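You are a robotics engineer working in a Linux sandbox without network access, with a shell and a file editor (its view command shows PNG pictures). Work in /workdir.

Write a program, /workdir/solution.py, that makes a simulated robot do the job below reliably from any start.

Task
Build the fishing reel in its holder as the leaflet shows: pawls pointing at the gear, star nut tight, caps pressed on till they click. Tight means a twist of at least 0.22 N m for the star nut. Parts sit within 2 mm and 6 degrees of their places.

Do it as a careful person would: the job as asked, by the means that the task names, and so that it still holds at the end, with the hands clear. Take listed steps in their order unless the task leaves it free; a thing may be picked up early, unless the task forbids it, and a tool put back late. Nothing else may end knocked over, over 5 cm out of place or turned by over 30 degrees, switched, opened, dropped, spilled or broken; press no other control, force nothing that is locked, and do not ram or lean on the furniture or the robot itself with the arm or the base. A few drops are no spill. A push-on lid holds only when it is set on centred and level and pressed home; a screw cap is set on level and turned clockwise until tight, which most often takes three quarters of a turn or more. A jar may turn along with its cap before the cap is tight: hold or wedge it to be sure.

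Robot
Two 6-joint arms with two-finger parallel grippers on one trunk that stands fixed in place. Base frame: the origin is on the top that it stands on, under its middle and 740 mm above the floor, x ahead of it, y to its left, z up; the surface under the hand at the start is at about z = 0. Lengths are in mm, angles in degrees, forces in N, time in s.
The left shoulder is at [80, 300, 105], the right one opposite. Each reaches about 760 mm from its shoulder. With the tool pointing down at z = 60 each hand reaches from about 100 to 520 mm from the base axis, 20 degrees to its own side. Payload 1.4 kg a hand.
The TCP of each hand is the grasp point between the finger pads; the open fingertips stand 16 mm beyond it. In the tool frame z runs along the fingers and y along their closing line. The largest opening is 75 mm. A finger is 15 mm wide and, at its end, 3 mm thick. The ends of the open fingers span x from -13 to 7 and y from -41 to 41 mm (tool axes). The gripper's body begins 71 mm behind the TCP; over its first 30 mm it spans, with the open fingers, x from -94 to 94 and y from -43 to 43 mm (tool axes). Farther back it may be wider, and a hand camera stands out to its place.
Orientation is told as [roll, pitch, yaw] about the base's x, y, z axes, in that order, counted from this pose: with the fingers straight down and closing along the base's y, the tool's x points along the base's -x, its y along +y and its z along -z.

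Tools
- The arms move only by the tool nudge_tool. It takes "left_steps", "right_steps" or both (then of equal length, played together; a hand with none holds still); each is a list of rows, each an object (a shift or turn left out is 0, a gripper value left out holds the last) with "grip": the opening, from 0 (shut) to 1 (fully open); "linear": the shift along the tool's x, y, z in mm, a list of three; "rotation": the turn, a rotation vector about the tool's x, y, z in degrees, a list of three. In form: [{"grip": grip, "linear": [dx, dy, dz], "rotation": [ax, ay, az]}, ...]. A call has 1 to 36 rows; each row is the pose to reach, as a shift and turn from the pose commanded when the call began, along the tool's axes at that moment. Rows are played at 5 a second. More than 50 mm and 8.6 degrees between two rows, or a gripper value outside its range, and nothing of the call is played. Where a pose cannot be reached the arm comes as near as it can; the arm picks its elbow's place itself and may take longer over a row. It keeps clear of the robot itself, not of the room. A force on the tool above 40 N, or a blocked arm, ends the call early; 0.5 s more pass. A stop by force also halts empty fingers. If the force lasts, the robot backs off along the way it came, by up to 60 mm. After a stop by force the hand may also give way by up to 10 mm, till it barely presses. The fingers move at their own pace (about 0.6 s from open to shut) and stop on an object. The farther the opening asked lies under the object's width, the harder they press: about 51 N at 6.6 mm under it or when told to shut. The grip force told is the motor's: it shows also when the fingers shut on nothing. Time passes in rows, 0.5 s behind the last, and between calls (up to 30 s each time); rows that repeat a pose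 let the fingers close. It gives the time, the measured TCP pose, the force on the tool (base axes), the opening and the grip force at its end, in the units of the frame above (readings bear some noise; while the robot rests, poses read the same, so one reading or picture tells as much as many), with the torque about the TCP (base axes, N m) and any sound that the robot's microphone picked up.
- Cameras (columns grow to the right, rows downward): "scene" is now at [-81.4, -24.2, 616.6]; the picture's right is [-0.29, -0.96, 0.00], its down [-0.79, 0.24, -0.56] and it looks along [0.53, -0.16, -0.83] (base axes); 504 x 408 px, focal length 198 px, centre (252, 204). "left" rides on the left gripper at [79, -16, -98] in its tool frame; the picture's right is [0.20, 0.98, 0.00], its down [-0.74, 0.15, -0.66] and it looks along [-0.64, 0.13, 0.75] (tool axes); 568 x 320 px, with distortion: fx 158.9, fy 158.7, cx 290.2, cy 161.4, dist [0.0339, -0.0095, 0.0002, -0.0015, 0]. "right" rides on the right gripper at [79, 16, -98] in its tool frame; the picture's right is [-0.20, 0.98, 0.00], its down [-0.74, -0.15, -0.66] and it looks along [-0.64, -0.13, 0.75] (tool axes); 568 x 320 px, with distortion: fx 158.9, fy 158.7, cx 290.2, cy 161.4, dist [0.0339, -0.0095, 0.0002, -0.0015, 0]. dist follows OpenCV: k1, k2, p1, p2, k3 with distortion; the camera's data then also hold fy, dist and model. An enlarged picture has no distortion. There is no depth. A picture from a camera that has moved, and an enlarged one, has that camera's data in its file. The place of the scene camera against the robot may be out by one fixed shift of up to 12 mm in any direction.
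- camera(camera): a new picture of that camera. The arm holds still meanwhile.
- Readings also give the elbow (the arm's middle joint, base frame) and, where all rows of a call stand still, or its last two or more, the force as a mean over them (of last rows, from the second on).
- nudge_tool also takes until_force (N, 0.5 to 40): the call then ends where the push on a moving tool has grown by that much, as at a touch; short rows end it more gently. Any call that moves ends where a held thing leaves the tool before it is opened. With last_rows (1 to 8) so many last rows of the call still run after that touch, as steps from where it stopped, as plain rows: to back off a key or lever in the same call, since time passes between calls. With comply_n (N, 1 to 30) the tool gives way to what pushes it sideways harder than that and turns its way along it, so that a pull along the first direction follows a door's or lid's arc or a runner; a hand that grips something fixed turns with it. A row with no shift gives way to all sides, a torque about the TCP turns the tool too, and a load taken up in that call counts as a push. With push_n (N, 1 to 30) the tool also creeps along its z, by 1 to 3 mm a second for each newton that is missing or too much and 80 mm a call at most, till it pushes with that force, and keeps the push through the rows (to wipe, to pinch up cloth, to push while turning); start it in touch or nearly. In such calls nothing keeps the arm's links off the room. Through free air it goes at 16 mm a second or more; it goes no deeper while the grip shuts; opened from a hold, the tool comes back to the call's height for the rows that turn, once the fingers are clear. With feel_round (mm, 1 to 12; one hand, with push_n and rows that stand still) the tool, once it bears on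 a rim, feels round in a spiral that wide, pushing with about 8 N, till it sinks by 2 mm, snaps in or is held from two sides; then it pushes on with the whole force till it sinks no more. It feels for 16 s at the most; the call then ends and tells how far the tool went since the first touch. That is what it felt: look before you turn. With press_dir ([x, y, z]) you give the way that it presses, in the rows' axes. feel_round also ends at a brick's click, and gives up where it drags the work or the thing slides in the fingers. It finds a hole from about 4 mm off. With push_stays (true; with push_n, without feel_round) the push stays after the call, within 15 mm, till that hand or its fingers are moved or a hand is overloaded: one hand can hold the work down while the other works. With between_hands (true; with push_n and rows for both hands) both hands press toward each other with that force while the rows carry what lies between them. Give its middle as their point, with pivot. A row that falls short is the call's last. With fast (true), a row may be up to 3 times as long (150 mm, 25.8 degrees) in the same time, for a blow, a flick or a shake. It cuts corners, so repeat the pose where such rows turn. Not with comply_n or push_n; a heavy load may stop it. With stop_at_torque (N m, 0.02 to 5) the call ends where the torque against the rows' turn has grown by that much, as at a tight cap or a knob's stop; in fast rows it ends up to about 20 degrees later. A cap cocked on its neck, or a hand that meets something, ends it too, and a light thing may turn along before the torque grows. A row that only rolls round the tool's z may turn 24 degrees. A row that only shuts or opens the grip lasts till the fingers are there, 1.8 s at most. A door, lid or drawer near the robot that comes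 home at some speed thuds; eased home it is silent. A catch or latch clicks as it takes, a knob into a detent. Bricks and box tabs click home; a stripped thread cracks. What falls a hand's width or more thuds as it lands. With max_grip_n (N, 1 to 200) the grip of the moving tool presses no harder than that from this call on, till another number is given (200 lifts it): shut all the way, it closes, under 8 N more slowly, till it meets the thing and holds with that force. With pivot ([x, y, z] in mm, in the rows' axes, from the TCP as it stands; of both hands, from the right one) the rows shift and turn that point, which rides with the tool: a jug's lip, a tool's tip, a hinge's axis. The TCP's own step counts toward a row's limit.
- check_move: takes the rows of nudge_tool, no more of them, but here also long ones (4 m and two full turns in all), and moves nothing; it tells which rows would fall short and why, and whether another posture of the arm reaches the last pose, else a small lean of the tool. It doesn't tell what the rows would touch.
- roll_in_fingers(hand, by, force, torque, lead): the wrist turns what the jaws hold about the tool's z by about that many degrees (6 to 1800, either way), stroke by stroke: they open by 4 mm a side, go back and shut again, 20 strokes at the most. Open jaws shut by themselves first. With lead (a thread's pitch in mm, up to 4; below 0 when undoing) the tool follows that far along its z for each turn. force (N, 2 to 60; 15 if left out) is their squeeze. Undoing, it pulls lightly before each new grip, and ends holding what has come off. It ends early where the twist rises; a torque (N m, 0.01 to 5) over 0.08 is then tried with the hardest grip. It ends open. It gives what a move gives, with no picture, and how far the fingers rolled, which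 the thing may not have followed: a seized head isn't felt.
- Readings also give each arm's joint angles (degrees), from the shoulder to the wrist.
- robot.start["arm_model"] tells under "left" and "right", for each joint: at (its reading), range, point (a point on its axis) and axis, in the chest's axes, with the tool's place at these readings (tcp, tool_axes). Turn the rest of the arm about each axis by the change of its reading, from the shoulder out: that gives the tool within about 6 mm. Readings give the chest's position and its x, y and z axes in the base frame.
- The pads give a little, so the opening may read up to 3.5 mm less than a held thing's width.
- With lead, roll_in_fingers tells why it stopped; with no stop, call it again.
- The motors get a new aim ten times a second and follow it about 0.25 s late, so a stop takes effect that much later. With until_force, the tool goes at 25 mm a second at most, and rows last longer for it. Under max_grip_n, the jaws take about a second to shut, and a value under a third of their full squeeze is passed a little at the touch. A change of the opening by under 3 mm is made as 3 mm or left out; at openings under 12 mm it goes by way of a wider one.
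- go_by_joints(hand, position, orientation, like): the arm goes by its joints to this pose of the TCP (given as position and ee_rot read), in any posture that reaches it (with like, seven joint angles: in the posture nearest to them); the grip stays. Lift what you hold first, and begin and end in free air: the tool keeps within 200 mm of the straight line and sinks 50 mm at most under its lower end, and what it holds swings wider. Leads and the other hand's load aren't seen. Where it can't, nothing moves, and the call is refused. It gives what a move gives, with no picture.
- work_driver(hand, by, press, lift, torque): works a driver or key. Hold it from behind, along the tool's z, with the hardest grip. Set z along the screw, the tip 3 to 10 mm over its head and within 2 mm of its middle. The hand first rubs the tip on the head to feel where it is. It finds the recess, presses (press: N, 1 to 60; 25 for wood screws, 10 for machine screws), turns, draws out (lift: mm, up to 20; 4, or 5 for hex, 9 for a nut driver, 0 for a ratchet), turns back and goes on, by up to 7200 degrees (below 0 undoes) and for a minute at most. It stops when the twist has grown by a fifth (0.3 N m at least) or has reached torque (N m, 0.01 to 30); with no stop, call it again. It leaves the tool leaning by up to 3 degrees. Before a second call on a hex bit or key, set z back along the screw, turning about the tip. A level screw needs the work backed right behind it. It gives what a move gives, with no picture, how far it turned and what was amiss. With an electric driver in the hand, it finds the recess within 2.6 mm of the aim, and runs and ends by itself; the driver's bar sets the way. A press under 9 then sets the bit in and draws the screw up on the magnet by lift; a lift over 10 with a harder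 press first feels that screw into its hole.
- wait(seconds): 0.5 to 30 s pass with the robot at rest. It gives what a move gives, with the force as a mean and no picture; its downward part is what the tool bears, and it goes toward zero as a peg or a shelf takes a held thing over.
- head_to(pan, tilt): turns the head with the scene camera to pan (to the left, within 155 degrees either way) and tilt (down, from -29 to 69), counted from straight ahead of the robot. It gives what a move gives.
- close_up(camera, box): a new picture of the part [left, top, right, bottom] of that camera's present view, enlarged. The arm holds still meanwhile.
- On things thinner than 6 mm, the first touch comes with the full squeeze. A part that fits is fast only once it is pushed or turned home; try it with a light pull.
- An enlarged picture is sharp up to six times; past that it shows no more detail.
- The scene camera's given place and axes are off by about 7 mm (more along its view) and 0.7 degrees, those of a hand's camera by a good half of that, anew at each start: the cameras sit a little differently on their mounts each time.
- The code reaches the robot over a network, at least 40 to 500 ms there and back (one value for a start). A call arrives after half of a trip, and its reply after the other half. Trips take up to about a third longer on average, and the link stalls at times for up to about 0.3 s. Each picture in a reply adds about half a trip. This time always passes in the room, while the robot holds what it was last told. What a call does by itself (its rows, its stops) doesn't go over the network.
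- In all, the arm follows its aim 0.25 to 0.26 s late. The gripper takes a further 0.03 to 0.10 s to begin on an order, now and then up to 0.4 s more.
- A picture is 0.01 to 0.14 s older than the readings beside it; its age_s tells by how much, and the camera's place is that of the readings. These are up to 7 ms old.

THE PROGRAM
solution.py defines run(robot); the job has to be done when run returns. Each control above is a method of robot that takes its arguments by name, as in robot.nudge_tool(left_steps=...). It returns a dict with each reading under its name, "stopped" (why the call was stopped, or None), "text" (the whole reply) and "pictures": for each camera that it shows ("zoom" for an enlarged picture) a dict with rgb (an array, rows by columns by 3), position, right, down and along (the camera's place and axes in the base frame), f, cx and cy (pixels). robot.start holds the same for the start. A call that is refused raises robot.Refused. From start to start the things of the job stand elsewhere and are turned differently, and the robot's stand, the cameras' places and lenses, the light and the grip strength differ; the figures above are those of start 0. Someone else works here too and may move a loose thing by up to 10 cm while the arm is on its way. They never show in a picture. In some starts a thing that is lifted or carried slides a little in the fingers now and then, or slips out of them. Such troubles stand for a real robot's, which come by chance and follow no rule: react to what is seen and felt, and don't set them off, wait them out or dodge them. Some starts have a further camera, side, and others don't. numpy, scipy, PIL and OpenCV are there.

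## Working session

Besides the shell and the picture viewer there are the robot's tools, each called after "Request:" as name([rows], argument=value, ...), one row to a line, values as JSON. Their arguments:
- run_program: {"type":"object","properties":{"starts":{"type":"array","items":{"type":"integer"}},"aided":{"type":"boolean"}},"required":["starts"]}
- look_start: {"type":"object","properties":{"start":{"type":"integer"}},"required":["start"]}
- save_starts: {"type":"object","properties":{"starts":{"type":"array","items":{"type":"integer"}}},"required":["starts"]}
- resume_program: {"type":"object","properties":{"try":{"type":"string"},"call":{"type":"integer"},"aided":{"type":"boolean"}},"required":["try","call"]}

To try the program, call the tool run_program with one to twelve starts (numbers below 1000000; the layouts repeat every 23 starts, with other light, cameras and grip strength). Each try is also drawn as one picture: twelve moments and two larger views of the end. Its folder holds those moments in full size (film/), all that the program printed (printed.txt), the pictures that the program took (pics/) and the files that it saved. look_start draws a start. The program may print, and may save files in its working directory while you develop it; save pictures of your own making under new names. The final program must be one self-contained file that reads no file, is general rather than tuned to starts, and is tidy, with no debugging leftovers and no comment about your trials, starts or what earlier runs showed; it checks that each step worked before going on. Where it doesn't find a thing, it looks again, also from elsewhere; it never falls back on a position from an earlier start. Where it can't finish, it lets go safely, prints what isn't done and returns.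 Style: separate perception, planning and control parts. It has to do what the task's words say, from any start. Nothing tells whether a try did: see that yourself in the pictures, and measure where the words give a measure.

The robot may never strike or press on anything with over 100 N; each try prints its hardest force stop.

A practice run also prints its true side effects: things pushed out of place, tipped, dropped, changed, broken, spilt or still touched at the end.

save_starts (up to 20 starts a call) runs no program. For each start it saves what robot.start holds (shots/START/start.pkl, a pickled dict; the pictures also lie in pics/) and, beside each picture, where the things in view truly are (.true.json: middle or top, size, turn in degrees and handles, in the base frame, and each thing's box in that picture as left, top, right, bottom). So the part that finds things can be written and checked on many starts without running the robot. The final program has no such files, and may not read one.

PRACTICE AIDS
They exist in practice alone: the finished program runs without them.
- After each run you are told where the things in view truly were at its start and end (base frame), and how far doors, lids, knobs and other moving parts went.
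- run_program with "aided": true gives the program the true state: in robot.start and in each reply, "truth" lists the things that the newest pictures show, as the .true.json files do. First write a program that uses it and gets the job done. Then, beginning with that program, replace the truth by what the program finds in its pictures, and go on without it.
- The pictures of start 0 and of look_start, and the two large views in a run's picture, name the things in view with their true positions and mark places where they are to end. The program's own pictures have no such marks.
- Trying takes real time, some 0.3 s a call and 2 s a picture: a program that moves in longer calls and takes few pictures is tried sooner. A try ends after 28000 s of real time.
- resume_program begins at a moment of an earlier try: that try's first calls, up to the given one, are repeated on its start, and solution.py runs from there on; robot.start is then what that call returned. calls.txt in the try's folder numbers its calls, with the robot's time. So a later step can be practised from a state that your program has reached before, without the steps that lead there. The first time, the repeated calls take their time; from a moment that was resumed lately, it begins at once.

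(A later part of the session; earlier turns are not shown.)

```bash
cd /workdir && cat src/45_hand_eye.py
```

```text
# ======================================================================================================
# Perception: where a hand truly is, and what its camera sees
# ======================================================================================================

JOINT_ERRORS = np.array([0.35, 0.35, 0.4, 2.8, 1.8, 1.6])
ERROR_DRIFT = np.array([0.04, 0.06, 0.06, 0.3, 0.2, 0.2, 0.8, 0.8, 1.0])
STRAY = np.array([0.4, 0.4, 0.4, 0.7, 0.5, 0.5, 5.0, 5.0, 5.0])
FAIR_FIT, GOOD_FIT = 0.35, 0.4


class Posture:
    """An arm's joint readings, and a running estimate of how far the true joints and the true tool are off them.

    The tool's position is read rightly where the arm starts; its orientation isn't.
    """

    def __init__(self, side, start):
        self.linkage = Linkage(side)
        self.read = self.gap = None
        self.shunned = []
        self.note(start)
        effect = np.vstack([np.eye(6), -self.linkage.twist(self.read, self.linkage.tool(self.read).p)[:3]]) * JOINT_ERRORS
        self.errors, self.covariance = np.zeros(9), effect @ effect.T + np.diag((1.5 * ERROR_DRIFT) ** 2)

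    def note(self, reply):
        side = self.linkage.side
        roll, pitch, yaw = reply[side + "_ee_rot"]
        read = self.linkage.solve(Pose(reply[side + "_position"], rot_z(yaw) @ rot_y(pitch) @ rot_x(roll) @ TOOL_DOWN))[0]
        if self.read is not None:
            change = np.abs(read - self.read).max()
            self.covariance = self.covariance + np.diag(ERROR_DRIFT ** 2) * min(change / 60 + 0.02 * (change > 0.1), 1.0)
        self.read, self.gap = read, float(reply[side + "_finger_gap"])

    @property
    def tool(self):
        return self.tool_at(self.read)

    def tool_at(self, read):
        return self.linkage.tool(read + self.errors[:6]).shifted(self.errors[6:])

    def nearest_joints(self, tool):
        """The readings that bring the tool nearest to a pose, and how much room they have to the arm's limits."""
        joints, short = self.linkage.solve(tool.shifted(-self.errors[6:]))
        joints = joints - self.errors[:6]
        room = min(*(joints - LOWEST_JOINTS), *(HIGHEST_JOINTS - joints), joints[2] - FOREARM_BEND, -2 * short, 1.5 - short)
        return np.clip(joints, LOWEST_JOINTS + 1, HIGHEST_JOINTS - 1), room

    def shun(self, *readings):
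        """Notes joint readings that the arm didn't get to or past."""
        self.shunned += [self.linkage.tool(read) for read in readings]

    def effect_at(self, point):
        return np.hstack([self.linkage.twist(self.read + self.errors[:6], point), np.eye(6)[:, :3]])

    def unsure_at(self, point):
        effect = self.effect_at(point)[:2]
        return math.sqrt(np.linalg.eigvalsh(effect @ self.covariance @ effect.T)[-1])

    def felt(self, point, height):
        """Takes in that a point of the hand touches something at a known height."""
        effect = self.effect_at(point)[2]
        gain = self.covariance @ effect / (effect @ self.covariance @ effect + 0.3 ** 2)
        self.errors = self.errors + gain * (height - point[2])
        self.covariance = self.covariance - np.outer(gain, effect @ self.covariance)

    def blockers(self):
        """The arm, for views of other cameras."""
        return [(Shape(self.linkage.links(self.read + self.errors[:6])), Pose()), (hand_shape(round(self.gap)), self.tool),
                (camera_shape(self.linkage.sign), self.tool)]


class HandEye:
    """A hand's camera. Its views are told in the tool's frame."""

    def __init__(self, robot, posture):
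        self.posture = posture
        self.camera = Camera(robot, posture.linkage.side)
        self.mount = posture.tool.inverse() @ self.camera.told

    def view(self, points, zoom):
        """A view of some points of the base frame, or None if they are out of sight."""
        pictures = self.camera.take(self.posture.tool @ self.mount, points, zoom)
        if not pictures:
            return None
        return View.stitched(pictures, self.mount, [(hand_shape(round(self.posture.gap, 1)), Pose())])

    def calibrate(self):
        """Finds the camera's true place on the hand from the fingertips in its picture; tells if it could."""
        hand = hand_shape(round(self.posture.gap, 1))
        view = self.view(self.posture.tool([(x, y, z) for x, z in ((0, 25), (0, -25)) for y in (-55, 55)]), 3.0)
        view.blockers = []
        doubt = Doubt(spread(8, 0.4), about=self.mount.p)
        poses = [Pose(depth * self.mount.axis) for depth in range(-20, 21, 4)]
        coarse = view.shrunk(0.5)
        fits = [refine([coarse], hand, pose, Pose(), doubt)
                for pose in slide_search(coarse, hand, poses, 15, keep=5, in_plane=False)]
        if not fits:
            return False
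        fit = refine([view], hand, max(fits, key=lambda fit: fit.score).pose, Pose(), doubt, widths=(2, 1.2, 1), spacing=3)
        if fit.score > 0.4:
            self.mount = fit.pose.inverse() @ self.mount
        return fit.score > 0.4

    def follow(self, view, thing, others=(), least=0.3, play=None, yaw_play=3.0, finest=8.0, astray=False, shape=None):
        """Finds a known thing in a view, by its own shape or another, and returns its pose in the tool's frame or None.

        This corrects both the thing's place and the idea of where the hand is, which may have gone astray.
        """
        shape, posture = shape or thing.kind.shape, self.posture
        covariance = posture.covariance + astray * np.diag(STRAY ** 2)
        world = view.moved(posture.tool)
        middle, general, in_depth = sight_errors(world, shape, thing.pose, others)
        about, effect = thing.pose.inverse()(middle), posture.effect_at(middle)
        play = max(thing.unsure, 1.0) if play is None else play
        own = spread((play, play, 0.01), (0.01, 0.01, 40.0 if shape.marks and thing.turned else yaw_play))
        total = effect @ covariance @ effect.T + own + general
        reach = np.clip(2 + 3 * math.sqrt(np.linalg.eigvalsh(total[:3, :3])[-1]), 4, 30 if astray else 45)
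        total += in_depth
        turns = np.arange(-2 * yaw_play, 2 * yaw_play + 1, 6.0) if thing.kind.period and yaw_play > 5 else [0.0]
        ray, depths = unit(middle - world.pose.p), np.arange(-15, 16, 5.0) if astray else [0.0]
        poses = [thing.pose.turned(rot_z(turn)).shifted(depth * ray) for turn in turns for depth in depths]
        fit = locate(world, shape, poses, reach, Doubt(total, about), others, thing.pose, finest, thing.turned, not astray)
        off = np.concatenate([fit.pose(about) - middle, rotation_vector(fit.pose.R @ thing.pose.R.T)])
        pull = np.linalg.solve(total, off)
        if fit.score < least or fit.count < 15 or off @ pull > 80 * fit.score ** 2:
            return None
        if reach > 10 and thing.kind not in LARGE_KINDS and painted_share(world, thing.kind, fit.pose) < 0.5:
            return None
        seen_at = posture.tool.inverse() @ fit.pose
        gain = covariance @ effect.T @ np.linalg.inv(total)
        posture.errors = posture.errors - gain @ off
        posture.covariance = covariance - gain @ (total - np.linalg.inv(fit.information)) @ gain.T
        moved = own @ pull
        thing.pose = thing.pose.turned(rot_z(moved[5]), middle).shifted(flat(moved))
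        thing.unsure = min(thing.unsure, max(2.0, posture.unsure_at(thing.middle)))
        thing.turned &= shape is not thing.kind.shape
        return seen_at

    def insist(self, view, thing, others, least=0.3, **options):
        """Follows a thing. Before a poor fit is taken, a good one is looked for farther off, if the thing shows plainly."""
        large = thing.kind in LARGE_KINDS
        plain = large or angle_between(self.posture.tool(self.mount.p) - thing.middle, UP) < 78
        attempts = (GOOD_FIT, False, True), (GOOD_FIT, True, plain), (least, False, True), (FAIR_FIT, True, large)
        for bar, astray, allowed in attempts:
            if allowed and (seen_at := self.follow(view, thing, others, bar, astray=astray, **options)):
                return seen_at
        return None

    def look_round(self, scene, point, reach):
        """Brings the scene up to date around a point: finds the known things again, and notes new ones."""
        zoom = float(np.clip(norm(self.posture.tool(self.mount.p) - point) / reach, 2.5, 4.5))
        view = self.view([point + share * reach * way for way in round_directions(12) for share in (0.1, 0.6, 1)], zoom)
        if view is None:
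            return []
        self.clear_cells(scene, view, point, reach)
        world = view.moved(self.posture.tool)
        seen = [thing for thing in scene.near(point, reach) if thing.kind is not LEAFLET and thing.state != FITTED
                and len(world.outline(*thing.placed)[0]) > 6]
        poses = {}
        for thing in sorted(seen, key=lambda thing: (thing.kind not in LARGE_KINDS, -thing.merit)):
            others = [other.placed for other in scene.near(thing.pose.p, 120, [thing]) if other.unsure < 3]
            if thing.kind in (HOLDER, PLATE) and norm(flat(thing.pose.p - point)) < 40 and not scene.one(PLATE, FITTED):
                thing.pose = right_way_round(world, thing.kind, thing.pose, others)
            if thing.kind in LARGE_KINDS or thing.merit >= SURE:
                poses[thing] = self.follow(view, thing, others, FAIR_FIT if thing.kind in LARGE_KINDS else 0.5,
                                           yaw_play=85.0 if thing.kind is PAWL else 3.0, finest=4.0)
        confirmed = [thing for thing in poses if poses[thing]]
        finder = Finder(view.moved(self.posture.tool))
        finder.explain(FEET, Pose(), 8)
        for thing in scene.near(point, reach + 200):
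            if thing.kind is REST and any(washer not in confirmed for washer in scene.resting_washers):
                continue
            if thing in confirmed:
                finder.explain(thing.kind.shape, self.posture.tool @ poses[thing], 2)
            elif thing.state != LOOSE and thing.kind is not REST or thing.kind in LARGE_KINDS and thing not in seen:
                finder.explain(*thing.placed, 8)
        scene.drop_absent(finder, confirmed)
        for kind in LARGE_KINDS:
            known = scene.one(kind)
            missing = known is None or known in seen and known.state == LOOSE
            if known not in confirmed and (missing or known.merit < SURE):
                sighting = finder.large(kind, point, reach, scene.by_table)
                if sighting and sighting.merit > (0.3 if missing else known.merit):
                    confirmed.append(self.take_in(scene, sighting))
                    finder.explain(kind.shape, sighting.pose)
        for sighting in finder.small(scene.small_kinds, lambda place: norm(flat(place - point)) < reach + 20):
            confirmed.append(self.take_in(scene, sighting))
        scene.map_clutter()
        scene.note_specks(finder, 0.5)
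        return confirmed

    def look_on_top(self, scene, base, kind):
        """Notes a part of a kind that lies on a large thing, or on what is built on that."""
        view = self.view(base.middle + 95 * round_directions(12), 3.0)
        pile = [base] + [thing for thing in scene.near(base.pose.p, 90) if thing.state == FITTED]
        if view and self.insist(view, base, [thing.placed for thing in pile[1:]], 0.25, play=base.unsure):
            world, others = view.moved(self.posture.tool), [thing.placed for thing in pile]
            found = [find_on_top(world, kind, thing, others) for thing in pile if thing.kind in SHELVES]
            best = max(filter(None, found), key=lambda sighting: sighting.merit, default=None)
            if best and best.merit >= SURE:
                self.take_in(scene, best)

    def take_in(self, scene, sighting):
        return scene.take_in(sighting, math.hypot(2.0, self.posture.unsure_at(sighting.pose.p)), True)

    def clear_cells(self, scene, view, point, reach):
        colours = Finder(view.moved(self.posture.tool)).from_above(CELLS)
        near = np.hypot(*(CELLS - point)[..., :2].transpose(2, 0, 1)) < reach + 50
        scene.bare |= ndimage.binary_erosion(colours == TABLE, iterations=2) & near & scene.on_table

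    def seated(self, kind, place, rise, others):
        """Fits a thing that sits on a pin, at its place or somewhere above it."""
        shape, heights = kind.shape, np.arange(-2, rise + 1, 2.0)
        view = self.view([place.p + z * UP for z in (0, shape.height + rise)], 4.5 if shape.radius < 30 else 2.0)
        if view is None:
            return Fit(place, 0.0, 0.0)
        corners = np.concatenate([place.raised(z)(shape.corners) for z in (-2, rise)])
        view = view.moved(self.posture.tool).around(corners, 5, 5.0)
        doubt = Doubt(spread((0.6, 0.6, 2), (1, 1, 8)))
        turns = {NUT: (0, -15, 15, 30), PAWL: range(0, 360, 20)}.get(kind, (0,))
        poses = [place.raised(z).turned(rot_z(turn)) for z in heights for turn in turns]
        fits = [refine([view], shape, pose, pose, doubt, others, (4.0, 2.0, 1.2), 4.0) for pose in poses]
        best = max(fits, key=lambda fit: fit.score * math.sqrt(fit.count))
        if best.score < 0.5:
            best.score *= painted_share(view, kind, best.pose)
        return best

    def held(self, view, kind, expected, shift, turn, others):
        """Fits a thing between the fingers. Its doubt is told along the hand's way, the closing line and its own axis."""
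        way = unit(np.cross([0, 1, 0], expected.axis))
        axes = np.array([way, np.cross(expected.axis, way), expected.axis]).T
        about, own = expected.inverse()([0, 0, 10]), spread(shift, turn, axes)
        total = own + sight_errors(view, kind.shape, expected, others)[2]
        fit = locate(view, kind.shape, [expected], 2 + 2 * max(shift), Doubt(total, about), others, expected, 8.0)
        off = np.concatenate([fit.pose(about) - expected(about), rotation_vector(fit.pose.R @ expected.R.T)])
        moved = own @ np.linalg.solve(total, off)
        return Fit(expected.turned(rotation(moved[3:]), expected(about)).shifted(moved[:3]), fit.score, fit.count)
```

```bash
cd /workdir && awk '$1+0>=660 && $1+0<=689' runs/050_start224/trace.txt | grep -v "TEXT stops" | tr -s ' ' | cut -c1-200; cat show.py | head -20
```

```text
 660.1 slide [-1.7 0.2 -6.6] miss [1.5 0.5 4.5] 0.40 F [-0.9 0.6 3.3] load z 78.80
 661.1 TRUTH cork washer (399.0, -207.0, 74.0) -44.00 tilt 1
 664.1 slide [ 0. 0. 44.1] miss [0.2 0.2 0.8] 0.20 F [-1.2 0.5 -1.1] tip z 119.46
 664.1 follow #219 holder ok 0.63 241 tool [-0.2 0.3 0.1] [0. 0. 0.] thing [ 0. -0.] -0.00
 664.1 follow #220 back plate ok 0.61 336 tool [ 0.1 0.1 -0.1] [-0. -0. -0.] thing [-0.3 -0.3] 0.10
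 664.1 follow #221 back plate ok 0.71 492 tool [ 0. -0. -0.1] [ 0. -0. 0.] thing [0.3 0.1] 0.00
 664.1 MEASURE #222 cork washer 0.69 130 [-0. -0.1 -0.3] -0.00 1.70 rival 0.21
 664.1 ==== FIT 8 pressure plate call 595 cpu 110
 664.1 plan pressure plate ('right', 0.0, 10)
 666.6 travel right [[272, -242, 136], [448, -133, 99], [448, -133, 78]]
 671.6 follow #223 holder ok 0.79 122 tool [ 0.8 -0.4 0.5] [-0. -0.1 0.1] thing [-0.4 0.4] 0.30
 671.6 follow #224 pressure plate ok 0.63 210 tool [ 0.3 -0.2 0.2] [-0. -0.1 -0.1] thing [-1.8 0.9] -0.00
 671.6 round #225 ['holder 0.61 [ 400. -208.8]', 'pressure plate 0.82 [ 469.4 -106.1]'] err [ -0.4 0. -0.3 -2.1 0.9 -5.1 -10.6 1.5 1.9]
 673.1 plan pressure plate ('right', 0.0, 10)
 673.1 PICK right pressure plate [ 469.4 -106.1 0. ] r 453 way 4 lean 10 spare 6.00
 673.1 travel right [[467, -107, 69], [467, -107, 34]]
 673.1 TRUTH pressure plate (522.0, -127.0, 4.0) -151.00
 676.2 follow #226 pressure plate FAIL 0.10 478 tool [0. 0. 0.] [0. 0. 0.] thing [0. 0.] 0.00
 676.2 follow #227 pressure plate ok ASTRAY 0.61 31 tool [17.6 16.9 10.4] [ 1.5 -2.3 0.2] thing [-3.4 -3.5] 0.20
 678.5 slide [-22.5 -20.6 -15.2] miss [11.8 10.9 6.5] 3.30 F [3.5 3.2 2.5] tip z 24.14
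 680.1 slide [-11. -10.4 -6.3] miss [11.4 10.6 5.7] 3.10 F [2.2 2. 2.5] tip z 23.39
 682.4 slide [-10.7 -10.1 -5.6] miss [11. 10.4 6. ] 3.40 F [3.6 4.5 2.4] tip z 23.64
 683.8 slide [-10.2 -10. -5.8] miss [10.9 10.2 5.7] 3.20 F [2.4 2.9 3. ] tip z 23.32
 683.8 PRINT Once more: the pressure plate can't be reached this way
 683.8 plan pressure plate ('right', 3.1, 3)
 686.0 travel right [[473, -100, 70], [443, -136, 78]]
 686.0 TRUTH reel back plate (402.0, -206.0, 67.0) -45.00
 686.0 TRUTH check pawl (421.0, -231.0, 29.0) 136.00
 686.0 TRUTH ball bearing (399.0, -209.0, 38.0) 51.00 tilt 1
 686.0 TRUTH line spool (399.0, -209.0, 65.0) 156.00 tilt 1
 686.0 TRUTH ball bearing (399.0, -208.0, 68.0) 15.00 tilt 1
 686.0 TRUTH cork washer (399.0, -208.0, 74.0) -44.00 tilt 1
 688.6 follow #228 holder FAIL 0.26 125 tool [0. 0. 0.] [0. 0. 0.] thing [0. 0.] 0.00
 688.6 follow #229 pressure plate FAIL 0.19 199 tool [0. 0. 0.] [0. 0. 0.] thing [0. 0.] 0.00
 688.6 round #230 [] err [-0.2 -0.4 -0.9 -3.8 1.3 -5. -1. 11.4 5.7]
 688.6 PRINT Once more: the pressure plate isn't where it was
 688.6 travel right [[389, -145, 144]]
 688.6 TRUTH reel back plate (401.0, -207.0, 67.0) -45.00
 688.6 TRUTH check pawl (420.0, -232.0, 29.0) 135.00
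 688.6 TRUTH check pawl (376.0, -187.0, 29.0) -44.00
 688.6 TRUTH ratchet gear (398.0, -209.0, 30.0) 89.00
 688.6 TRUTH ball bearing (399.0, -210.0, 38.0) 51.00
 688.6 TRUTH line spool (399.0, -209.0, 65.0) 160.00
 688.6 TRUTH ball bearing (398.0, -210.0, 68.0) 15.00 tilt 2
 688.6 TRUTH cork washer (399.0, -209.0, 74.0) -40.00 tilt 1
from lab import *
a=sys.argv;show(a[1],[int(x) for x in a[4:]],int(a[2]),w=int(a[3]))
```

```bash
cd /workdir && sed -n 1,325p src/70_job.py
```

```text
# ======================================================================================================
# Control: the steps of the job
# ======================================================================================================

WORST_PLAN = 9.0
TABLE_DROP = 8.0
LIGHT_PUSH, FIRM_PUSH = 3.0, 27.0
SLIDING = (0.7, 0.3, 4.0), (0.7, 6.0, 4.0)
SEEKING = (0, 0), (0, 0), (1.3, 0), (-1.3, 0), (0, 1.3), (0, -1.3), (2.6, 0), (-2.6, 0)
FREE_TWIST, TIGHT_TWIST = 0.14, 0.42


class Stuck(Exception):
    """The job can't go on."""


class Bench:
    """The robot at the table: looking, travelling, taking things up and setting them down."""

    def __init__(self, robot):
        self.robot = robot
        self.scene = Scene()
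        self.arms = left, right = [Arm(robot, side) for side in SIDES]
        left.partner, right.partner = right, left
        self.overhead = Camera(robot, "scene")
        self.has_head = "head pan, tilt" in robot.start
        self.last_places, self.vain_searches, self.vain_looks = {}, [], []
        self.taken_from = None

    def room(self, arm, but=()):
        """The room that an arm has once the other is parked."""
        other = arm.partner.linkage
        return Room(self.scene, arm, other.bulk(other.station(*PARKED)), but)

    def go(self, arm, joints, opening=None):
        """Parks the other arm, and takes an arm to joint readings."""
        if not arm.partner.parked:
            self.park(arm.partner)
        self.travel(arm, joints, opening)

    def park(self, arm, station=PARKED):
        self.travel(arm, arm.linkage.station(*station), may_retreat=not arm.load)

    def travel(self, arm, joints, opening=None, may_retreat=False):
        """Takes an arm to joint readings by a free way. Where there is none, it may first go back as it came."""
        room = Room(self.scene, arm, arm.partner.linkage.bulk(arm.partner.posture.read))
        load = (arm.load.kind.shape, arm.grasp.part) if arm.load else None
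        if opening is not None and (opening < arm.gap or room.around_hand(arm.tool, opening) > 2):
            arm.open(opening)
        path = room.route(joints, arm.gap, load)
        if path is not None:
            arm.travel(path, 30.0 if load else 42.0)
            if opening is not None:
                arm.open(opening)
        elif may_retreat:
            arm.follow(arm.way_back)
            self.travel(arm, joints, opening)
        else:
            arm.posture.shun(joints)
            raise Trouble("no free way for the arm")

    def start(self):
        """Looks over the table with the arms as they stand and with the arms drawn aside."""
        calibrated = [arm.eye.calibrate() for arm in self.arms]
        self.survey()
        for arm, done in zip(self.arms, calibrated):
            if done:
                arm.eye.look_round(self.scene, flat(arm.tool.p) * [0.9, 0.7, 0], 250.0)
            arm.travel(way_out(Room(self.scene, arm, arm.partner.linkage.bulk(arm.partner.posture.read))))
            arm.aim_known = False
            done = done or arm.eye.calibrate()
            arm.travel([arm.linkage.station(*PARKED)])
            if not (done or arm.eye.calibrate()):
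                raise Stuck("the fingertips don't show in the hand's camera")
        self.survey()

    def find_holder(self):
        for _ in range(8):
            with contextlib.suppress(*SETBACKS):
                self.search(HOLDER)
                return self.confirm(self.handiest_arm(self.scene.one(HOLDER)), self.scene.one(HOLDER))
        raise Stuck("the holder doesn't show")

    def handiest_arm(self, thing):
        """The nearer arm, unless only the other one can take a thing."""
        def can_take(arm):
            return thing.kind in HOLDS and first_grasp(self.room(arm), thing) is not None

        arms = sorted(self.arms, key=lambda arm: arm.linkage.reach_to(thing.pose.p))
        return next(filter(can_take, arms), arms[0])

    def survey(self):
        cells = CELLS[::3, ::3].reshape(-1, 3)
        cells = cells[within_reach(cells)]
        cells = np.concatenate([cells, cells[(cells[:, 0] > 400) & (np.abs(cells[:, 1]) < 400)] + LEAFLET.shape.height * UP])
        blockers = [(MAST, Pose())] + [blocker for arm in self.arms for blocker in arm.posture.blockers()]
        for pan in (-30, 30) if self.has_head else (0,):
            if self.has_head:
                self.robot.head_to(pan=pan, tilt=57)
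                pose = camera_pose(self.robot.camera(camera="scene")["pictures"]["scene"])
                pictures = self.overhead.take(pose, cells[cells[:, 1] * np.sign(pan) > -200], 4.5)
            else:
                pictures = self.overhead.take(self.overhead.told, cells, 6.0)
            head = [] if self.has_head else [(HEAD, Pose())]
            self.scene.survey(View.stitched(pictures, camera_pose(pictures[0]), blockers + head))

    def inspect(self, arm, point, reach=70.0):
        """Goes to look at a place from near by, but not from where a look was in vain; returns the things seen there."""
        def staleness(eye):
            return sum(math.exp(-(norm(eye - old) / 60) ** 2) for old in self.vain_looks) / 2

        joints = viewpoint(self.room(arm), point, reach, staleness)
        if joints is None:
            raise Trouble("no place to look from")
        self.go(arm, joints, 50.0)
        return arm.eye.look_round(self.scene, flat(point), reach)

    def search(self, kind):
        """Looks for a loose thing of a kind till one is known for sure; after all looks the likeliest has to do."""
        for _ in self.looks(kind):
            if any(thing.merit >= SURE for thing in self.scene.loose(kind)):
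                return
            self.vain_looks += [arm.tool(arm.eye.mount.p) for arm in self.arms if not arm.parked]
        self.vain_searches.append(kind)
        if not self.scene.loose(kind) or self.vain_searches.count(kind) > 2:
            raise Stuck(f"no {kind.name} is to be seen")
        self.scene.loose(kind)[0].merits[kind] = SURE

    def looks(self, kind):
        """Looks where a kind was last, at what might be it, and all over the table; pauses after each look."""
        scene, last, visited = self.scene, self.last_places.pop(kind, None), []
        likeliest = last if last is not None else flat(scene.one(HOLDER).pose.p) if scene.one(HOLDER) else np.zeros(3)
        scene.specks = []

        def second_looks():
            specks = sorted(scene.specks, key=lambda speck: norm(speck - likeliest))
            suspects = [(thing, thing.middle) for thing in scene.might_be(kind)]
            for thing, point in suspects + [(None, speck) for speck in specks]:
                if all(norm(flat(point - place)) > 30 for place in visited):
                    visited.append(point)
                    if thing:
                        thing.doubt()
                    yield self.glance(point, 70.0)

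        if last is not None:
            self.glance(last)
        yield
        for _ in range(2):
            for reach in () if last is None else (110.0, 110.0):
                yield self.glance(last, reach)
            yield from second_looks()
            scene.searched[:] = False
            for station in (PARKED, ASIDE):
                for arm in self.arms:
                    with contextlib.suppress(Trouble):
                        self.park(arm, station)
                yield self.survey()
            yield from second_looks()
            if kind in scene.lost and kind not in LARGE_KINDS:
                yield self.look_on_top(kind)
            while (point := scene.least_searched(likeliest)) is not None:
                scene.searched |= np.linalg.norm(CELLS - point, axis=2) < 130
                yield self.glance(point)
                yield from second_looks()
            visited.clear()

    def look_on_top(self, kind):
        """Looks from two sides whether a part has fallen onto one of the large things."""
        bases = [thing for thing in self.scene.things if thing.kind in SHELVES and thing.state != FITTED]
        for base, side in itertools.product(bases, (-45, 45)):
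            arm = min(self.arms, key=lambda arm: arm.linkage.reach_to(base.pose.p))
            point = base.pose.p + side * heading(arm.linkage.direction_to(base.pose.p) + 90) + 60 * UP
            joints = steep_viewpoint(self.room(arm), point)
            if joints is not None:
                self.go(arm, joints, FULL_OPENING)
                arm.eye.look_on_top(self.scene, base, kind)

    def glance(self, point, reach=170.0):
        for arm in sorted(self.arms, key=lambda arm: abs(arm.linkage.reach_to(point) - 350)):
            with contextlib.suppress(*SETBACKS):
                return self.inspect(arm, point, reach)

    def confirm(self, arm, thing):
        """Goes to look at a thing from near by, and returns it as it is found there."""
        reach = 70.0 + thing.kind.shape.radius / 2
        looker = arm if viewpoint(self.room(arm), thing.middle, reach) is not None else arm.partner
        try:
            seen = self.inspect(looker, thing.middle, reach)
        except Trouble:
            thing.merits[thing.kind.upright] *= 0.9
            raise
        if looker is not arm:
            self.park(looker)
        seen = [other for other in self.scene.loose(thing.kind) if other in seen and other.merit >= SURE]
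        if not seen:
            self.forget(thing)
            raise Trouble(f"the {thing.kind.name} isn't where it was")
        thing = min(seen, key=lambda other: norm(other.pose.p - thing.pose.p))
        if thing.kind.upright in self.scene.lost and len(lies_of(thing.kind)) > 1:
            self.tell_lie(arm, thing)
        if thing.kind in HOLDS:
            arm.open(HOLDS[thing.kind][0].width + 12)
        return thing

    def tell_lie(self, arm, thing):
        """Looks from right above whether a thing stands upright, or how it lies."""
        joints = steep_viewpoint(self.room(arm), thing.middle)
        if joints is not None:
            self.go(arm, joints, 60.0)
            if view := arm.eye.view(thing.middle + (thing.kind.shape.radius + 8) * round_directions(8), 5.0):
                kind, fit = best_lie(view.moved(arm.tool), thing, self.scene.neighbours(thing))
                if fit.score > 0.25:
                    thing.kind, thing.pose = kind, Pose(flat(fit.pose.p) + thing.pose.p[2] * UP, rot_z(fit.pose.yaw))

    def sight(self, arm, thing, zoom=4.0, **options):
        """Finds a known thing again from where the hand is."""
        view = arm.eye.view(thing.middle + min(thing.kind.shape.radius + 6, 60) * round_directions(8), zoom)
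        others = self.scene.neighbours(thing) + ([arm.load.placed] if arm.load else [])
        return view and arm.eye.insist(view, thing, others, **options)

    def hidden(self, arm, thing):
        """The share of a thing that its neighbours hide from a hand's camera."""
        others = [other.placed for other in self.scene.near(thing.pose.p, 100, [thing])]
        return hidden_share(*thing.placed, arm.tool(arm.eye.mount.p), others)

    def pick(self, arm, thing, grasp):
        """Takes a thing up and finds how it sits in the fingers."""
        hold, shape = grasp.hold, thing.kind.shape
        zoom = 4.5 if shape.radius < 30 else 2.5
        above, target = hold.clearance(thing.kind), thing.pose @ grasp.part.inverse()
        near = min(above, 40.0) - 6

        def failure(reason):
            arm.posture.shun(arm.posture.nearest_joints(target)[0])
            return Trouble(f"the {thing.kind.name} {reason}")

        self.go(arm, arm.posture.nearest_joints(target.raised(above))[0], grasp.opening)
        for height, lower, play in ((above, near, 3.0), (near, 4.0, 1.0)):
            if not self.sight(arm, thing, zoom, play=play) and (height == above or self.hidden(arm, thing) < 0.5):
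                raise failure("isn't where it was")
            target = thing.pose @ grasp.part.inverse()
            if not arm.settle(target.raised(height), within=grasp.spare / 2, tries=2):
                raise failure("can't be reached this way")
            arm.slide(target.raised(lower))
        touched = hold.floor is not None and arm.touch_down(target.raised(hold.floor - hold.height))
        if touched:
            arm.posture.felt(lowest_point(hand_shape(round(arm.gap)), arm.tool), thing.pose.p[2] + hold.floor)
        if not touched or hold.height > hold.floor:
            arm.settle(target, within=1.0, tries=2)
        else:
            arm.relax()
        if not arm.close(hold):
            arm.open(grasp.opening)
            arm.slide(arm.tool.raised(above))
            raise failure("isn't between the fingers")
        part = arm.tool.inverse() @ thing.pose
        part = part.turned(turn_onto(part.axis, part.axis * [1, 0, 1]), part((0, 0, hold.height + 4)))
        grasp.part = part.shifted([0, -part((0, 0, hold.height + 4))[1], 0])
        arm.load, arm.grasp, thing.state, self.taken_from = thing, grasp, HELD, thing.pose.p
        arm.slide(arm.tool.raised(12))
        doubt = 0.4 if touched else 0.9 if hold.floor is None else 3.0
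        self.check_load(arm, (max(doubt, 1.5), 0.4, doubt), (0.7, 0.7, 5))

    def check_load(self, arm, shift=(0.3, 0.15, 0.15), turn=(0.3, 0.3, 1.0), view=None):
        """Looks how the load sits in the fingers now."""
        kind, grasp = arm.load.kind, arm.grasp
        view = view or self.grip_view(arm)
        others = [(other.kind.shape, arm.tool.inverse() @ other.pose) for other in self.scene.near(arm.tool.p, 50)]
        fit, slid = (arm.eye.held(view, kind, grasp.part, *doubt, others) for doubt in ((shift, turn), SLIDING))
        if slid.score > max(fit.score + 0.12, 0.3):
            grasp.part = slid.pose
        elif fit.score > 0.2:
            grasp.part = fit.pose
        arm.load.pose = arm.tool @ grasp.part

    def grip_view(self, arm):
        shape = arm.load.kind.shape
        return arm.eye.view(arm.tool([(0, 0, FINGERTIP)]), 4.0 if shape.radius < 30 else 2.0)

    def forget(self, thing):
        """Gives up the idea of where a thing is; it will be looked for around there first."""
        self.scene.things = [other for other in self.scene.things if other is not thing]
        self.scene.lost.add(thing.kind.upright)
        self.last_places[thing.kind.upright] = flat(thing.pose.p)

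    def begin_afresh(self):
        """Allows the poses and the looks again that were in vain."""
        self.vain_looks = []
        for arm in self.arms:
            arm.posture.shunned.clear()

    def put_aside(self, arm):
        """Sets the load down on some free place, or where it was taken from if that is better for it."""
        spots = free_spots(self.scene, arm.load, arm.linkage, arm.load.pose.p)
        spots.insert(0 if arm.load.kind is WASHER else len(spots), self.taken_from)
        for spot in spots:
            if settings_of(self.room(arm), arm.load.kind, arm.grasp, Pose(spot), 10, TABLE_DROP, turns=ALL_WAYS):
                return self.set_down(arm, Pose(spot), ALL_WAYS)
        if norm(flat(arm.load.pose.p - self.taken_from)) > 20:
            raise Stuck(f"there is no free place for the {arm.load.kind.name}")
        return self.put_under(arm)

    def put_under(self, arm):
        """Sets the load down on what is right under it."""
        arm.lower(arm.tool.raised(-arm.load.pose.p[2] - 3))
        arm.relax()
        thing = arm.load
        self.let_go(arm, LOOSE, thing.pose.p[2] + thing.kind.shape.height)
        self.forget(thing)

    def carry_to(self, arm, thing, spots, suits=lambda pose: True):
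        """Sets a thing down on the first of some spots where that can be done, turned so that it suits."""
        room = self.room(arm)
        if first_grasp(room, thing) is None:
            return False
        for spot in spots:
            turns = with_twins(thing.kind, [turn for turn in thing.kind.yaws(45) if suits(Pose(spot, rot_z(turn)))])
            plan = turns and plan_move(room, thing, Pose(spot), 10, 0, LONG_LEANS, turns)
            if plan:
                self.pick(arm, thing, plan[1])
                self.set_down(arm, Pose(spot), turns)
                return True
        return False
```

```bash
cd /workdir && F(){ awk -v a=$2 -v b=$3 '$1+0>=a && $1+0<=b' runs/$1/trace.txt | grep -v "TEXT stops" | tr -s ' ' | cut -c1-${4:-170}; }; F 050_start224 1525 1560 | grep "follow\|TRUTH press" | head -14; echo ...; F 050_start224 2100 2180 | grep -v "slide\|plan " | head -40; echo; grep "round" runs/050_start224/trace.txt | sed 's/round.*err//' | tr -s ' ' | awk 'NR%8==0' | head -20
```

```text
1525.8 TRUTH pressure plate (321.0, -64.0, 15.0) -57.00
1527.3 TRUTH pressure plate (374.0, -230.0, 136.0) -74.00 tilt 1
1532.5 follow #549 holder FAIL 0.28 334 tool [0. 0. 0.] [0. 0. 0.] thing [0. 0.] 0.00
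1532.5 follow #550 holder ok ASTRAY 0.51 299 tool [-21.2 -16.3 3. ] [-0.9 1.2 -0.2] thing [0. 0.] 0.00
1532.5 follow #551 back plate ok 0.59 372 tool [-0.7 -0.5 -0.4] [ 0.1 -0.3 0. ] thing [0.6 1.2] -1.20
1532.5 follow #552 back plate ok 0.66 592 tool [-0.7 -0. -0.2] [ 0.1 -0.2 -0.3] thing [0.2 0.3] 1.30
1532.5 TRUTH pressure plate (398.0, -211.0, 125.0) -73.00 tilt 1
1535.8 TRUTH pressure plate (399.0, -211.0, 125.0) -73.00 tilt 1
1535.8 follow #554 holder ok 0.63 339 tool [-0.9 -2.1 0.5] [-0.1 0.1 0.2] thing [0.1 0.3] 0.20
1535.8 follow #555 back plate ok 0.64 417 tool [ 0. 0.2 -0.3] [-0. -0.1 0. ] thing [-1.3 -1.1] -1.40
1535.8 follow #556 back plate ok 0.59 531 tool [-0.2 -0. 0. ] [ 0. -0.1 -0.1] thing [0.2 0.3] 0.60
1535.8 TRUTH pressure plate (398.0, -208.0, 120.0) -74.00 tilt 1
1537.6 follow #558 holder ok 0.65 342 tool [-0.6 -0.3 0.2] [ 0. -0.1 0. ] thing [0.1 0. ] -0.10
1537.6 follow #559 back plate ok 0.62 428 tool [ 0.1 0. -0.1] [ 0. -0. 0.] thing [-0.6 -0.6] -0.60
...
2100.6 swing -3 z 94.07 xy [-0.7 0.3] ft 0.49 gap 36.80
2100.6 TRUTH line spool (399.0, -208.0, 64.0) 138.00
2100.6 TRUTH cork washer (399.0, -208.0, 73.0) -62.00
2100.6 TRUTH pressure plate (399.0, -208.0, 79.0) -97.00
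2100.6 TRUTH spacer sleeve (399.0, -208.0, 89.0) -1.00
2100.6 TRUTH star nut (399.0, -208.0, 100.0) 103.00
2101.6 swing -3 z 94.03 xy [-0.8 0.3] ft 0.45 gap 36.80
2101.6 TRUTH spacer sleeve (399.0, -208.0, 89.0) -2.00
2105.4 follow #674 holder ok 0.70 338 tool [ 1.3 -0.1 0.5] [ 0. -0.2 -0.1] thing [-0. 0.] 0.10
2105.4 follow #675 back plate ok 0.57 443 tool [ 0. 0.1 -0.1] [-0. -0. -0.] thing [-0.2 -0. ] 0.00
2105.4 follow #676 spool ok 0.64 449 tool [-0. -0. -0.] [ 0. 0. -0.] thing [ 0.2 -0.3] -20.30
2105.4 follow #677 back plate ok 0.60 814 tool [-0. -0. 0.] [ 0. -0. 0.] thing [ 0.2 -0. ] -0.20
2105.4 MEASURE #678 star nut 0.59 317 [-0.3 0. -0.7] 2.70 1.30 rival 0.23
2105.4 ==== FIT 11 spindle cap call 1805 cpu 281
2109.0 travel right [[273, -353, 156], [622, -439, 156]]
2117.9 follow #679 spindle cap FAIL 0.76 47 tool [0. 0. 0.] [0. 0. 0.] thing [0. 0.] 0.00
2117.9 round #680 ['spindle cap 0.56 [ 756.6 -479. ]'] err [-1.4 0.2 -2. -0.6 1.6 -4.5 -9.7 8.9 -3.3]
2119.7 DRAG spindle cap r 719 ('lean', 59, 'q', array([ -9, 73, 39, 9, -4, -83]), 'style', (12.500000000000002, 90), 'len', 45)
2121.2 travel right [[756, -478, 44]]
2125.7 follow #681 spindle cap ok 0.83 75 tool [-0.5 -0.6 -2.1] [-0. 0.2 -0. ] thing [-3.1 2.8] 0.00
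2128.2 follow #682 spindle cap ok 0.81 73 tool [ 0.1 0.3 -1.1] [-0. 0.2 0. ] thing [-0.4 0.1] 0.00
2130.5 TRUTH spindle cap (750.0, -472.0, 7.0) 112.00 tilt 2
2131.9 TRUTH spindle cap (708.0, -463.0, 7.0) 112.00
2134.7 TRUTH spindle cap (707.0, -463.0, 7.0) 112.00
2136.2 follow #683 spindle cap ok 0.82 60 tool [ 0.3 0. -0. ] [-0.1 0.1 0. ] thing [-15. 2.] -0.10
2136.2 DRAG spindle cap r 673 ('lean', 46, 'q', array([ -9, 66, 41, 27, -4, -82]), 'style', (12.500000000000002, 90), 'len', 45)
2136.2 travel right [[714, -467, 46]]
2138.7 follow #684 spindle cap ok 0.84 86 tool [2.6 1.5 1.2] [ 0. -0.3 0.2] thing [-2.2 -1.6] -0.00
2141.2 follow #685 spindle cap ok 0.83 76 tool [-0.4 -0.4 -0.8] [-0.1 0.1 -0. ] thing [0.8 0.8] 0.00
2142.4 TRUTH spindle cap (707.0, -463.0, 7.0) 112.00 tilt 5
2143.8 TRUTH spindle cap (662.0, -457.0, 7.0) 122.00
2146.6 TRUTH spindle cap (659.0, -456.0, 7.0) 122.00
2148.2 follow #686 spindle cap ok 0.86 70 tool [ 0.6 -0.1 0.3] [-0.1 -0.2 0. ] thing [-19.4 1.3] -0.00
2148.2 travel right [[272, -355, 36], [631, -451, 81]]
2157.7 follow #687 spindle cap FAIL 0.73 44 tool [0. 0. 0.] [0. 0. 0.] thing [0. 0.] 0.00
2157.7 round #688 ['spindle cap 0.56 [ 665.8 -464.9]'] err [-1.3 0.4 -2.1 -0.7 1.6 -4.8 -8.1 8.6 -5.1]
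2159.4 PICK right spindle cap [ 665.8 -464.9 0. ] r 627 way 0 lean 44 spare 6.00
2159.4 travel right [[657, -462, 38]]
2161.7 follow #689 spindle cap FAIL 0.45 87 tool [0. 0. 0.] [0. 0. 0.] thing [0. 0.] 0.00
2161.7 follow #690 spindle cap FAIL ASTRAY 0.77 88 tool [0. 0. 0.] [0. 0. 0.] thing [0. 0.] 0.00

 329.6 [-0. -0.5 0.1 -1.6 1.1 -4.5 -6.8 0.7 0.2]
 694.9 [-0.2 -0. -0.8 -3.7 1.4 -4.9 6.6 14.1 1.8]
 992.4 [-0.7 0.4 -1.2 -1.6 1.9 -3.7 14.7 21.5 -1.5]
1290.5 [-0.8 0.5 -1.9 -0.9 1.8 -3.4 14.1 22.3 -3.4]
1599.8 [-1.8 -0.1 -2.4 1. 1.1 -4.2 -8.4 14.9 -7.6]
2182.4 [-1.3 0.4 -2.1 -0.7 1.6 -4.8 -8.1 8.6 -5.1]
2419.7 [-0.8 0.3 -1.8 0.2 1.1 -4.7 -2. 1.4 -3.6]
2509.3 [-1. 0.3 -1.8 0.2 1.5 -5. -3.2 5.2 -1.7]
2708.9 [ -1. 0.1 -1.5 -0.9 1. -4.3 -11.3 6.5 -1.1]
3425.3 [-1.2 -0.4 -0.4 -1.6 1.1 -4.4 -8.7 6.5 0.4]
3740.9 [ -1.1 -0.3 -0.6 -1.8 1.2 -3.8 -10.3 6. 0.7]
4215.6 [-1.4 -1.5 0.2 -0.6 0.8 -2. -7.4 4.1 -2.9]
5156.6 [-2. -2.2 1.4 -1.3 0.9 -1.7 -1.9 11. -3. ]
```

```bash
cd /workdir && F(){ awk -v a=$2 -v b=$3 '$1+0>=a && $1+0<=b' runs/$1/trace.txt | grep -v "TEXT stops" | tr -s ' ' | cut -c1-${4:-170}; }; F 050_start214 80 140 | head -50; echo ======; grep "TRUTH check pawl\|==== FIT\|MEASURE.*pawl" runs/050_start220/trace.txt | tr -s ' ' | grep -v "TRUTH check pawl.*[0-9][0-9][0-9].0) " | awk '/FIT/||/MEASURE/||/ 29.0\)| 30.0\)| 28.0\)/' | cut -c1-100 | head -70
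```

```text
 87.2 travel left [[305, 188, 125]]
 92.9 follow #16 holder ok 0.73 652 tool [-0.2 1.8 1.4] [ 0.9 0.1 -0.1] thing [ 0.3 -0.7] 0.10
 92.9 follow #17 spool ok 0.39 44 tool [-0.3 -1. 0. ] [-0.1 0. 0.4] thing [0.6 4.1] -0.10
 92.9 follow #18 handle ok 0.78 148 tool [-0. 0.1 -0. ] [-0. 0. 0.] thing [-0. -0.7] 0.00
 92.9 follow #19 bearing ok 0.62 119 tool [-0.5 0.1 0. ] [-0. 0.1 0. ] thing [ 3.2 -0.4] 0.00
 92.9 follow #20 line guard ok 0.58 141 tool [0.3 0.3 0. ] [ 0. -0. 0.] thing [-0.6 -0.7] -0.10
 92.9 round #21 ['holder 0.70 [356.1 165.6]', 'spool 0.70 [173.5 196.8]', 'handle 0.79 [324.2 297.1]', 'bearing 0.78 [467.5 187.1]', 'line guard 0.59 [418.6 259.6]'] err 
 92.9 ==== FIT 0 back plate call 107 cpu 56
 92.9 plan back plate None
 92.9 travel left [[652, 309, 170]]
 97.8 follow #22 back plate ok 0.50 877 tool [-0.7 -1.7 -1.7] [-0.2 0.4 -0. ] thing [4. 3.5] -1.60
 97.8 follow #23 pressure plate FAIL 0.37 170 tool [0. 0. 0.] [0. 0. 0.] thing [0. 0.] 0.00
 97.8 round #24 ['back plate 0.51 [786.2 315.6]', 'gear 0.44 [709.5 416. ]', 'line guard 0.35 [794.7 363.1]'] err [-0. 0.2 0. 2.7 0.3 -2.2 7.7 0.8 1. ]
 101.0 plan back plate None
 101.0 PICK left back plate [786.2 315.6 0. ] r 726 way 12 lean 68 spare 6.00
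 101.0 travel left [[775, 312, 119]]
 101.0 TRUTH reel back plate (834.0, 355.0, 49.0) -47.00
 105.4 follow #25 back plate FAIL 0.24 629 tool [0. 0. 0.] [0. 0. 0.] thing [0. 0.] 0.00
 105.4 follow #26 back plate FAIL ASTRAY 0.26 628 tool [0. 0. 0.] [0. 0. 0.] thing [0. 0.] 0.00
 105.4 follow #27 back plate FAIL 0.24 629 tool [0. 0. 0.] [0. 0. 0.] thing [0. 0.] 0.00
 105.4 follow #28 back plate FAIL ASTRAY 0.26 628 tool [0. 0. 0.] [0. 0. 0.] thing [0. 0.] 0.00
 105.4 PRINT Once more: the back plate isn't where it was
 105.4 plan back plate None
 107.8 travel left [[279, 304, 170], [656, 312, 170]]
 115.1 follow #29 back plate FAIL 0.14 896 tool [0. 0. 0.] [0. 0. 0.] thing [0. 0.] 0.00
 115.1 follow #30 gear ok 0.59 164 tool [-0.4 0.5 -0.4] [0. 0.1 0.1] thing [ 0.5 -0.8] -0.20
 115.1 round #31 ['gear 0.44 [710.1 415.2]', 'back plate 0.51 [831.5 354.4]'] err [ 0. 0.2 0. 2.7 0.3 -2.1 7.4 0.7 0.9]
 117.6 plan back plate None
 117.6 DRAG back plate r 773 None
 117.6 DRAG blocker of back plate None
 117.6 DRAG back plate r 1011 None
 117.6 DRAG blocker of back plate None
 117.6 plan back plate None
 120.3 travel left [[641, 341, 190]]
 121.7 follow #32 back plate ok 0.49 798 tool [ 0.2 -0.8 0. ] [-0.1 0. -0.1] thing [-0.3 2.2] -1.10
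 121.7 round #33 ['back plate 0.51 [831.2 356.7]', 'pawl 0.32 [904.7 414.3]', 'pawl 0.36 [878.5 432.9]'] err [-0.1 0.1 0. 2.8 0.2 -2.2 7.8 0.9 0.8]
 124.2 plan back plate None
 124.2 DRAG back plate r 773 None
 124.2 DRAG blocker of back plate None
 124.2 DRAG back plate r 1012 None
 124.2 DRAG blocker of back plate None
 124.2 PRINT Once more: the back plate can't be brought to its place
 126.7 travel left [[641, 342, 170]]
 128.0 follow #34 gear ok 0.56 175 tool [-0.2 -0.3 -0.3] [-0.1 0. 0. ] thing [0.5 0.6] -0.10
 128.0 round #35 ['gear 0.44 [710.6 415.8]', 'back plate 0.44 [831.7 354.7]', 'pawl 0.38 [914.6 393.5]', 'pawl 0.48 [881.1 433.1]'] err [-0.1 0.2 0. 2.8 0.2 -2.2 7.6 0.8 
 128.0 plan back plate None
 128.0 travel left [[642, 341, 190]]
 130.9 follow #36 back plate ok 0.59 917 tool [ 0.1 -0.1 0.5] [-0. -0.1 0. ] thing [-0.5 -0.1] 0.00
 130.9 follow #37 pawl FAIL 0.28 24 tool [0. 0. 0.] [0. 0. 0.] thing [0. 0.] 0.00
 130.9 round #38 ['back plate 0.44 [830.9 354.9]'] err [-0.1 0.1 0. 2.7 0.2 -2.2 7.4 0.8 0.8]
======
 122.1 ==== FIT 0 back plate call 101 cpu 53
 180.3 ==== FIT 1 pawl call 144 cpu 56
 233.0 TRUTH check pawl (334.0, 144.0, 29.0) 43.00
 236.9 TRUTH check pawl (334.0, 145.0, 29.0) 43.00
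 239.9 MEASURE #59 pawl 0.59 105 [-0.5 -0.2 -0.6] 0.40 1.20 rival 0.33
 239.9 ==== FIT 2 pawl call 190 cpu 62
 332.5 TRUTH check pawl (378.0, 189.0, 29.0) -132.00
 354.7 MEASURE #91 pawl 0.76 58 [ 0.1 0.1 -1.4] 3.30 0.60 rival 0.31
 375.3 TRUTH check pawl (379.0, 189.0, 29.0) -125.00
 376.9 TRUTH check pawl (379.0, 189.0, 29.0) -127.00
 378.1 TRUTH check pawl (379.0, 189.0, 29.0) -128.00
 391.5 MEASURE #98 pawl 0.73 61 [-0.3 0.2 -1.4] 5.10 0.80 rival 0.30
 414.9 TRUTH check pawl (378.0, 190.0, 29.0) -136.00
 419.6 MEASURE #105 pawl 0.71 77 [-0.5 0.1 -0.3] -9.40 1.40 rival 0.27
 419.6 ==== FIT 3 gear call 310 cpu 78
 488.5 ==== FIT 4 bearing call 362 cpu 84
 612.5 ==== FIT 1 pawl call 445 cpu 90
 612.5 MEASURE #160 pawl 0.76 84 [-0.3 -0.1 -0.2] -1.60 1.40 rival 0.26
 631.8 TRUTH check pawl (334.0, 145.0, 29.0) 42.00
 633.5 TRUTH check pawl (334.0, 145.0, 29.0) 45.00
 637.7 MEASURE #167 pawl 0.62 108 [ 0.3 -0.2 0.6] 2.90 1.70 rival 0.35
 637.7 ==== FIT 2 pawl call 463 cpu 95
 637.7 MEASURE #171 pawl 0.83 100 [-0.5 0.3 -1.9] 2.30 0.60 rival 0.52
 637.7 ==== FIT 5 spool call 466 cpu 97
 716.4 ==== FIT 6 bearing call 528 cpu 102
 774.1 TRUTH check pawl (333.0, 145.0, 29.0) 58.00
 774.1 TRUTH check pawl (378.0, 189.0, 29.0) -137.00
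 827.2 ==== FIT 7 cork washer call 610 cpu 108
 877.7 ==== FIT 8 pressure plate call 648 cpu 113
 932.8 ==== FIT 9 sleeve call 691 cpu 118
1261.9 ==== FIT 10 star nut call 972 cpu 142
1310.7 TRUTH check pawl (334.0, 145.0, 29.0) 59.00
1310.7 TRUTH check pawl (379.0, 189.0, 29.0) -137.00
1325.2 TRUTH check pawl (333.0, 145.0, 29.0) 59.00
1481.6 TRUTH check pawl (333.0, 146.0, 29.0) 59.00
1506.2 TRUTH check pawl (333.0, 146.0, 29.0) 58.00
1683.3 ==== FIT 11 spindle cap call 1211 cpu 178
1769.3 ==== FIT 12 handle call 1273 cpu 183
1843.3 ==== FIT 13 handle call 1332 cpu 192
1914.2 ==== FIT 14 handle cap call 1385 cpu 199
1972.7 ==== FIT 15 handle cap call 1432 cpu 203
2068.2 ==== FIT 16 line guard call 1508 cpu 211
```

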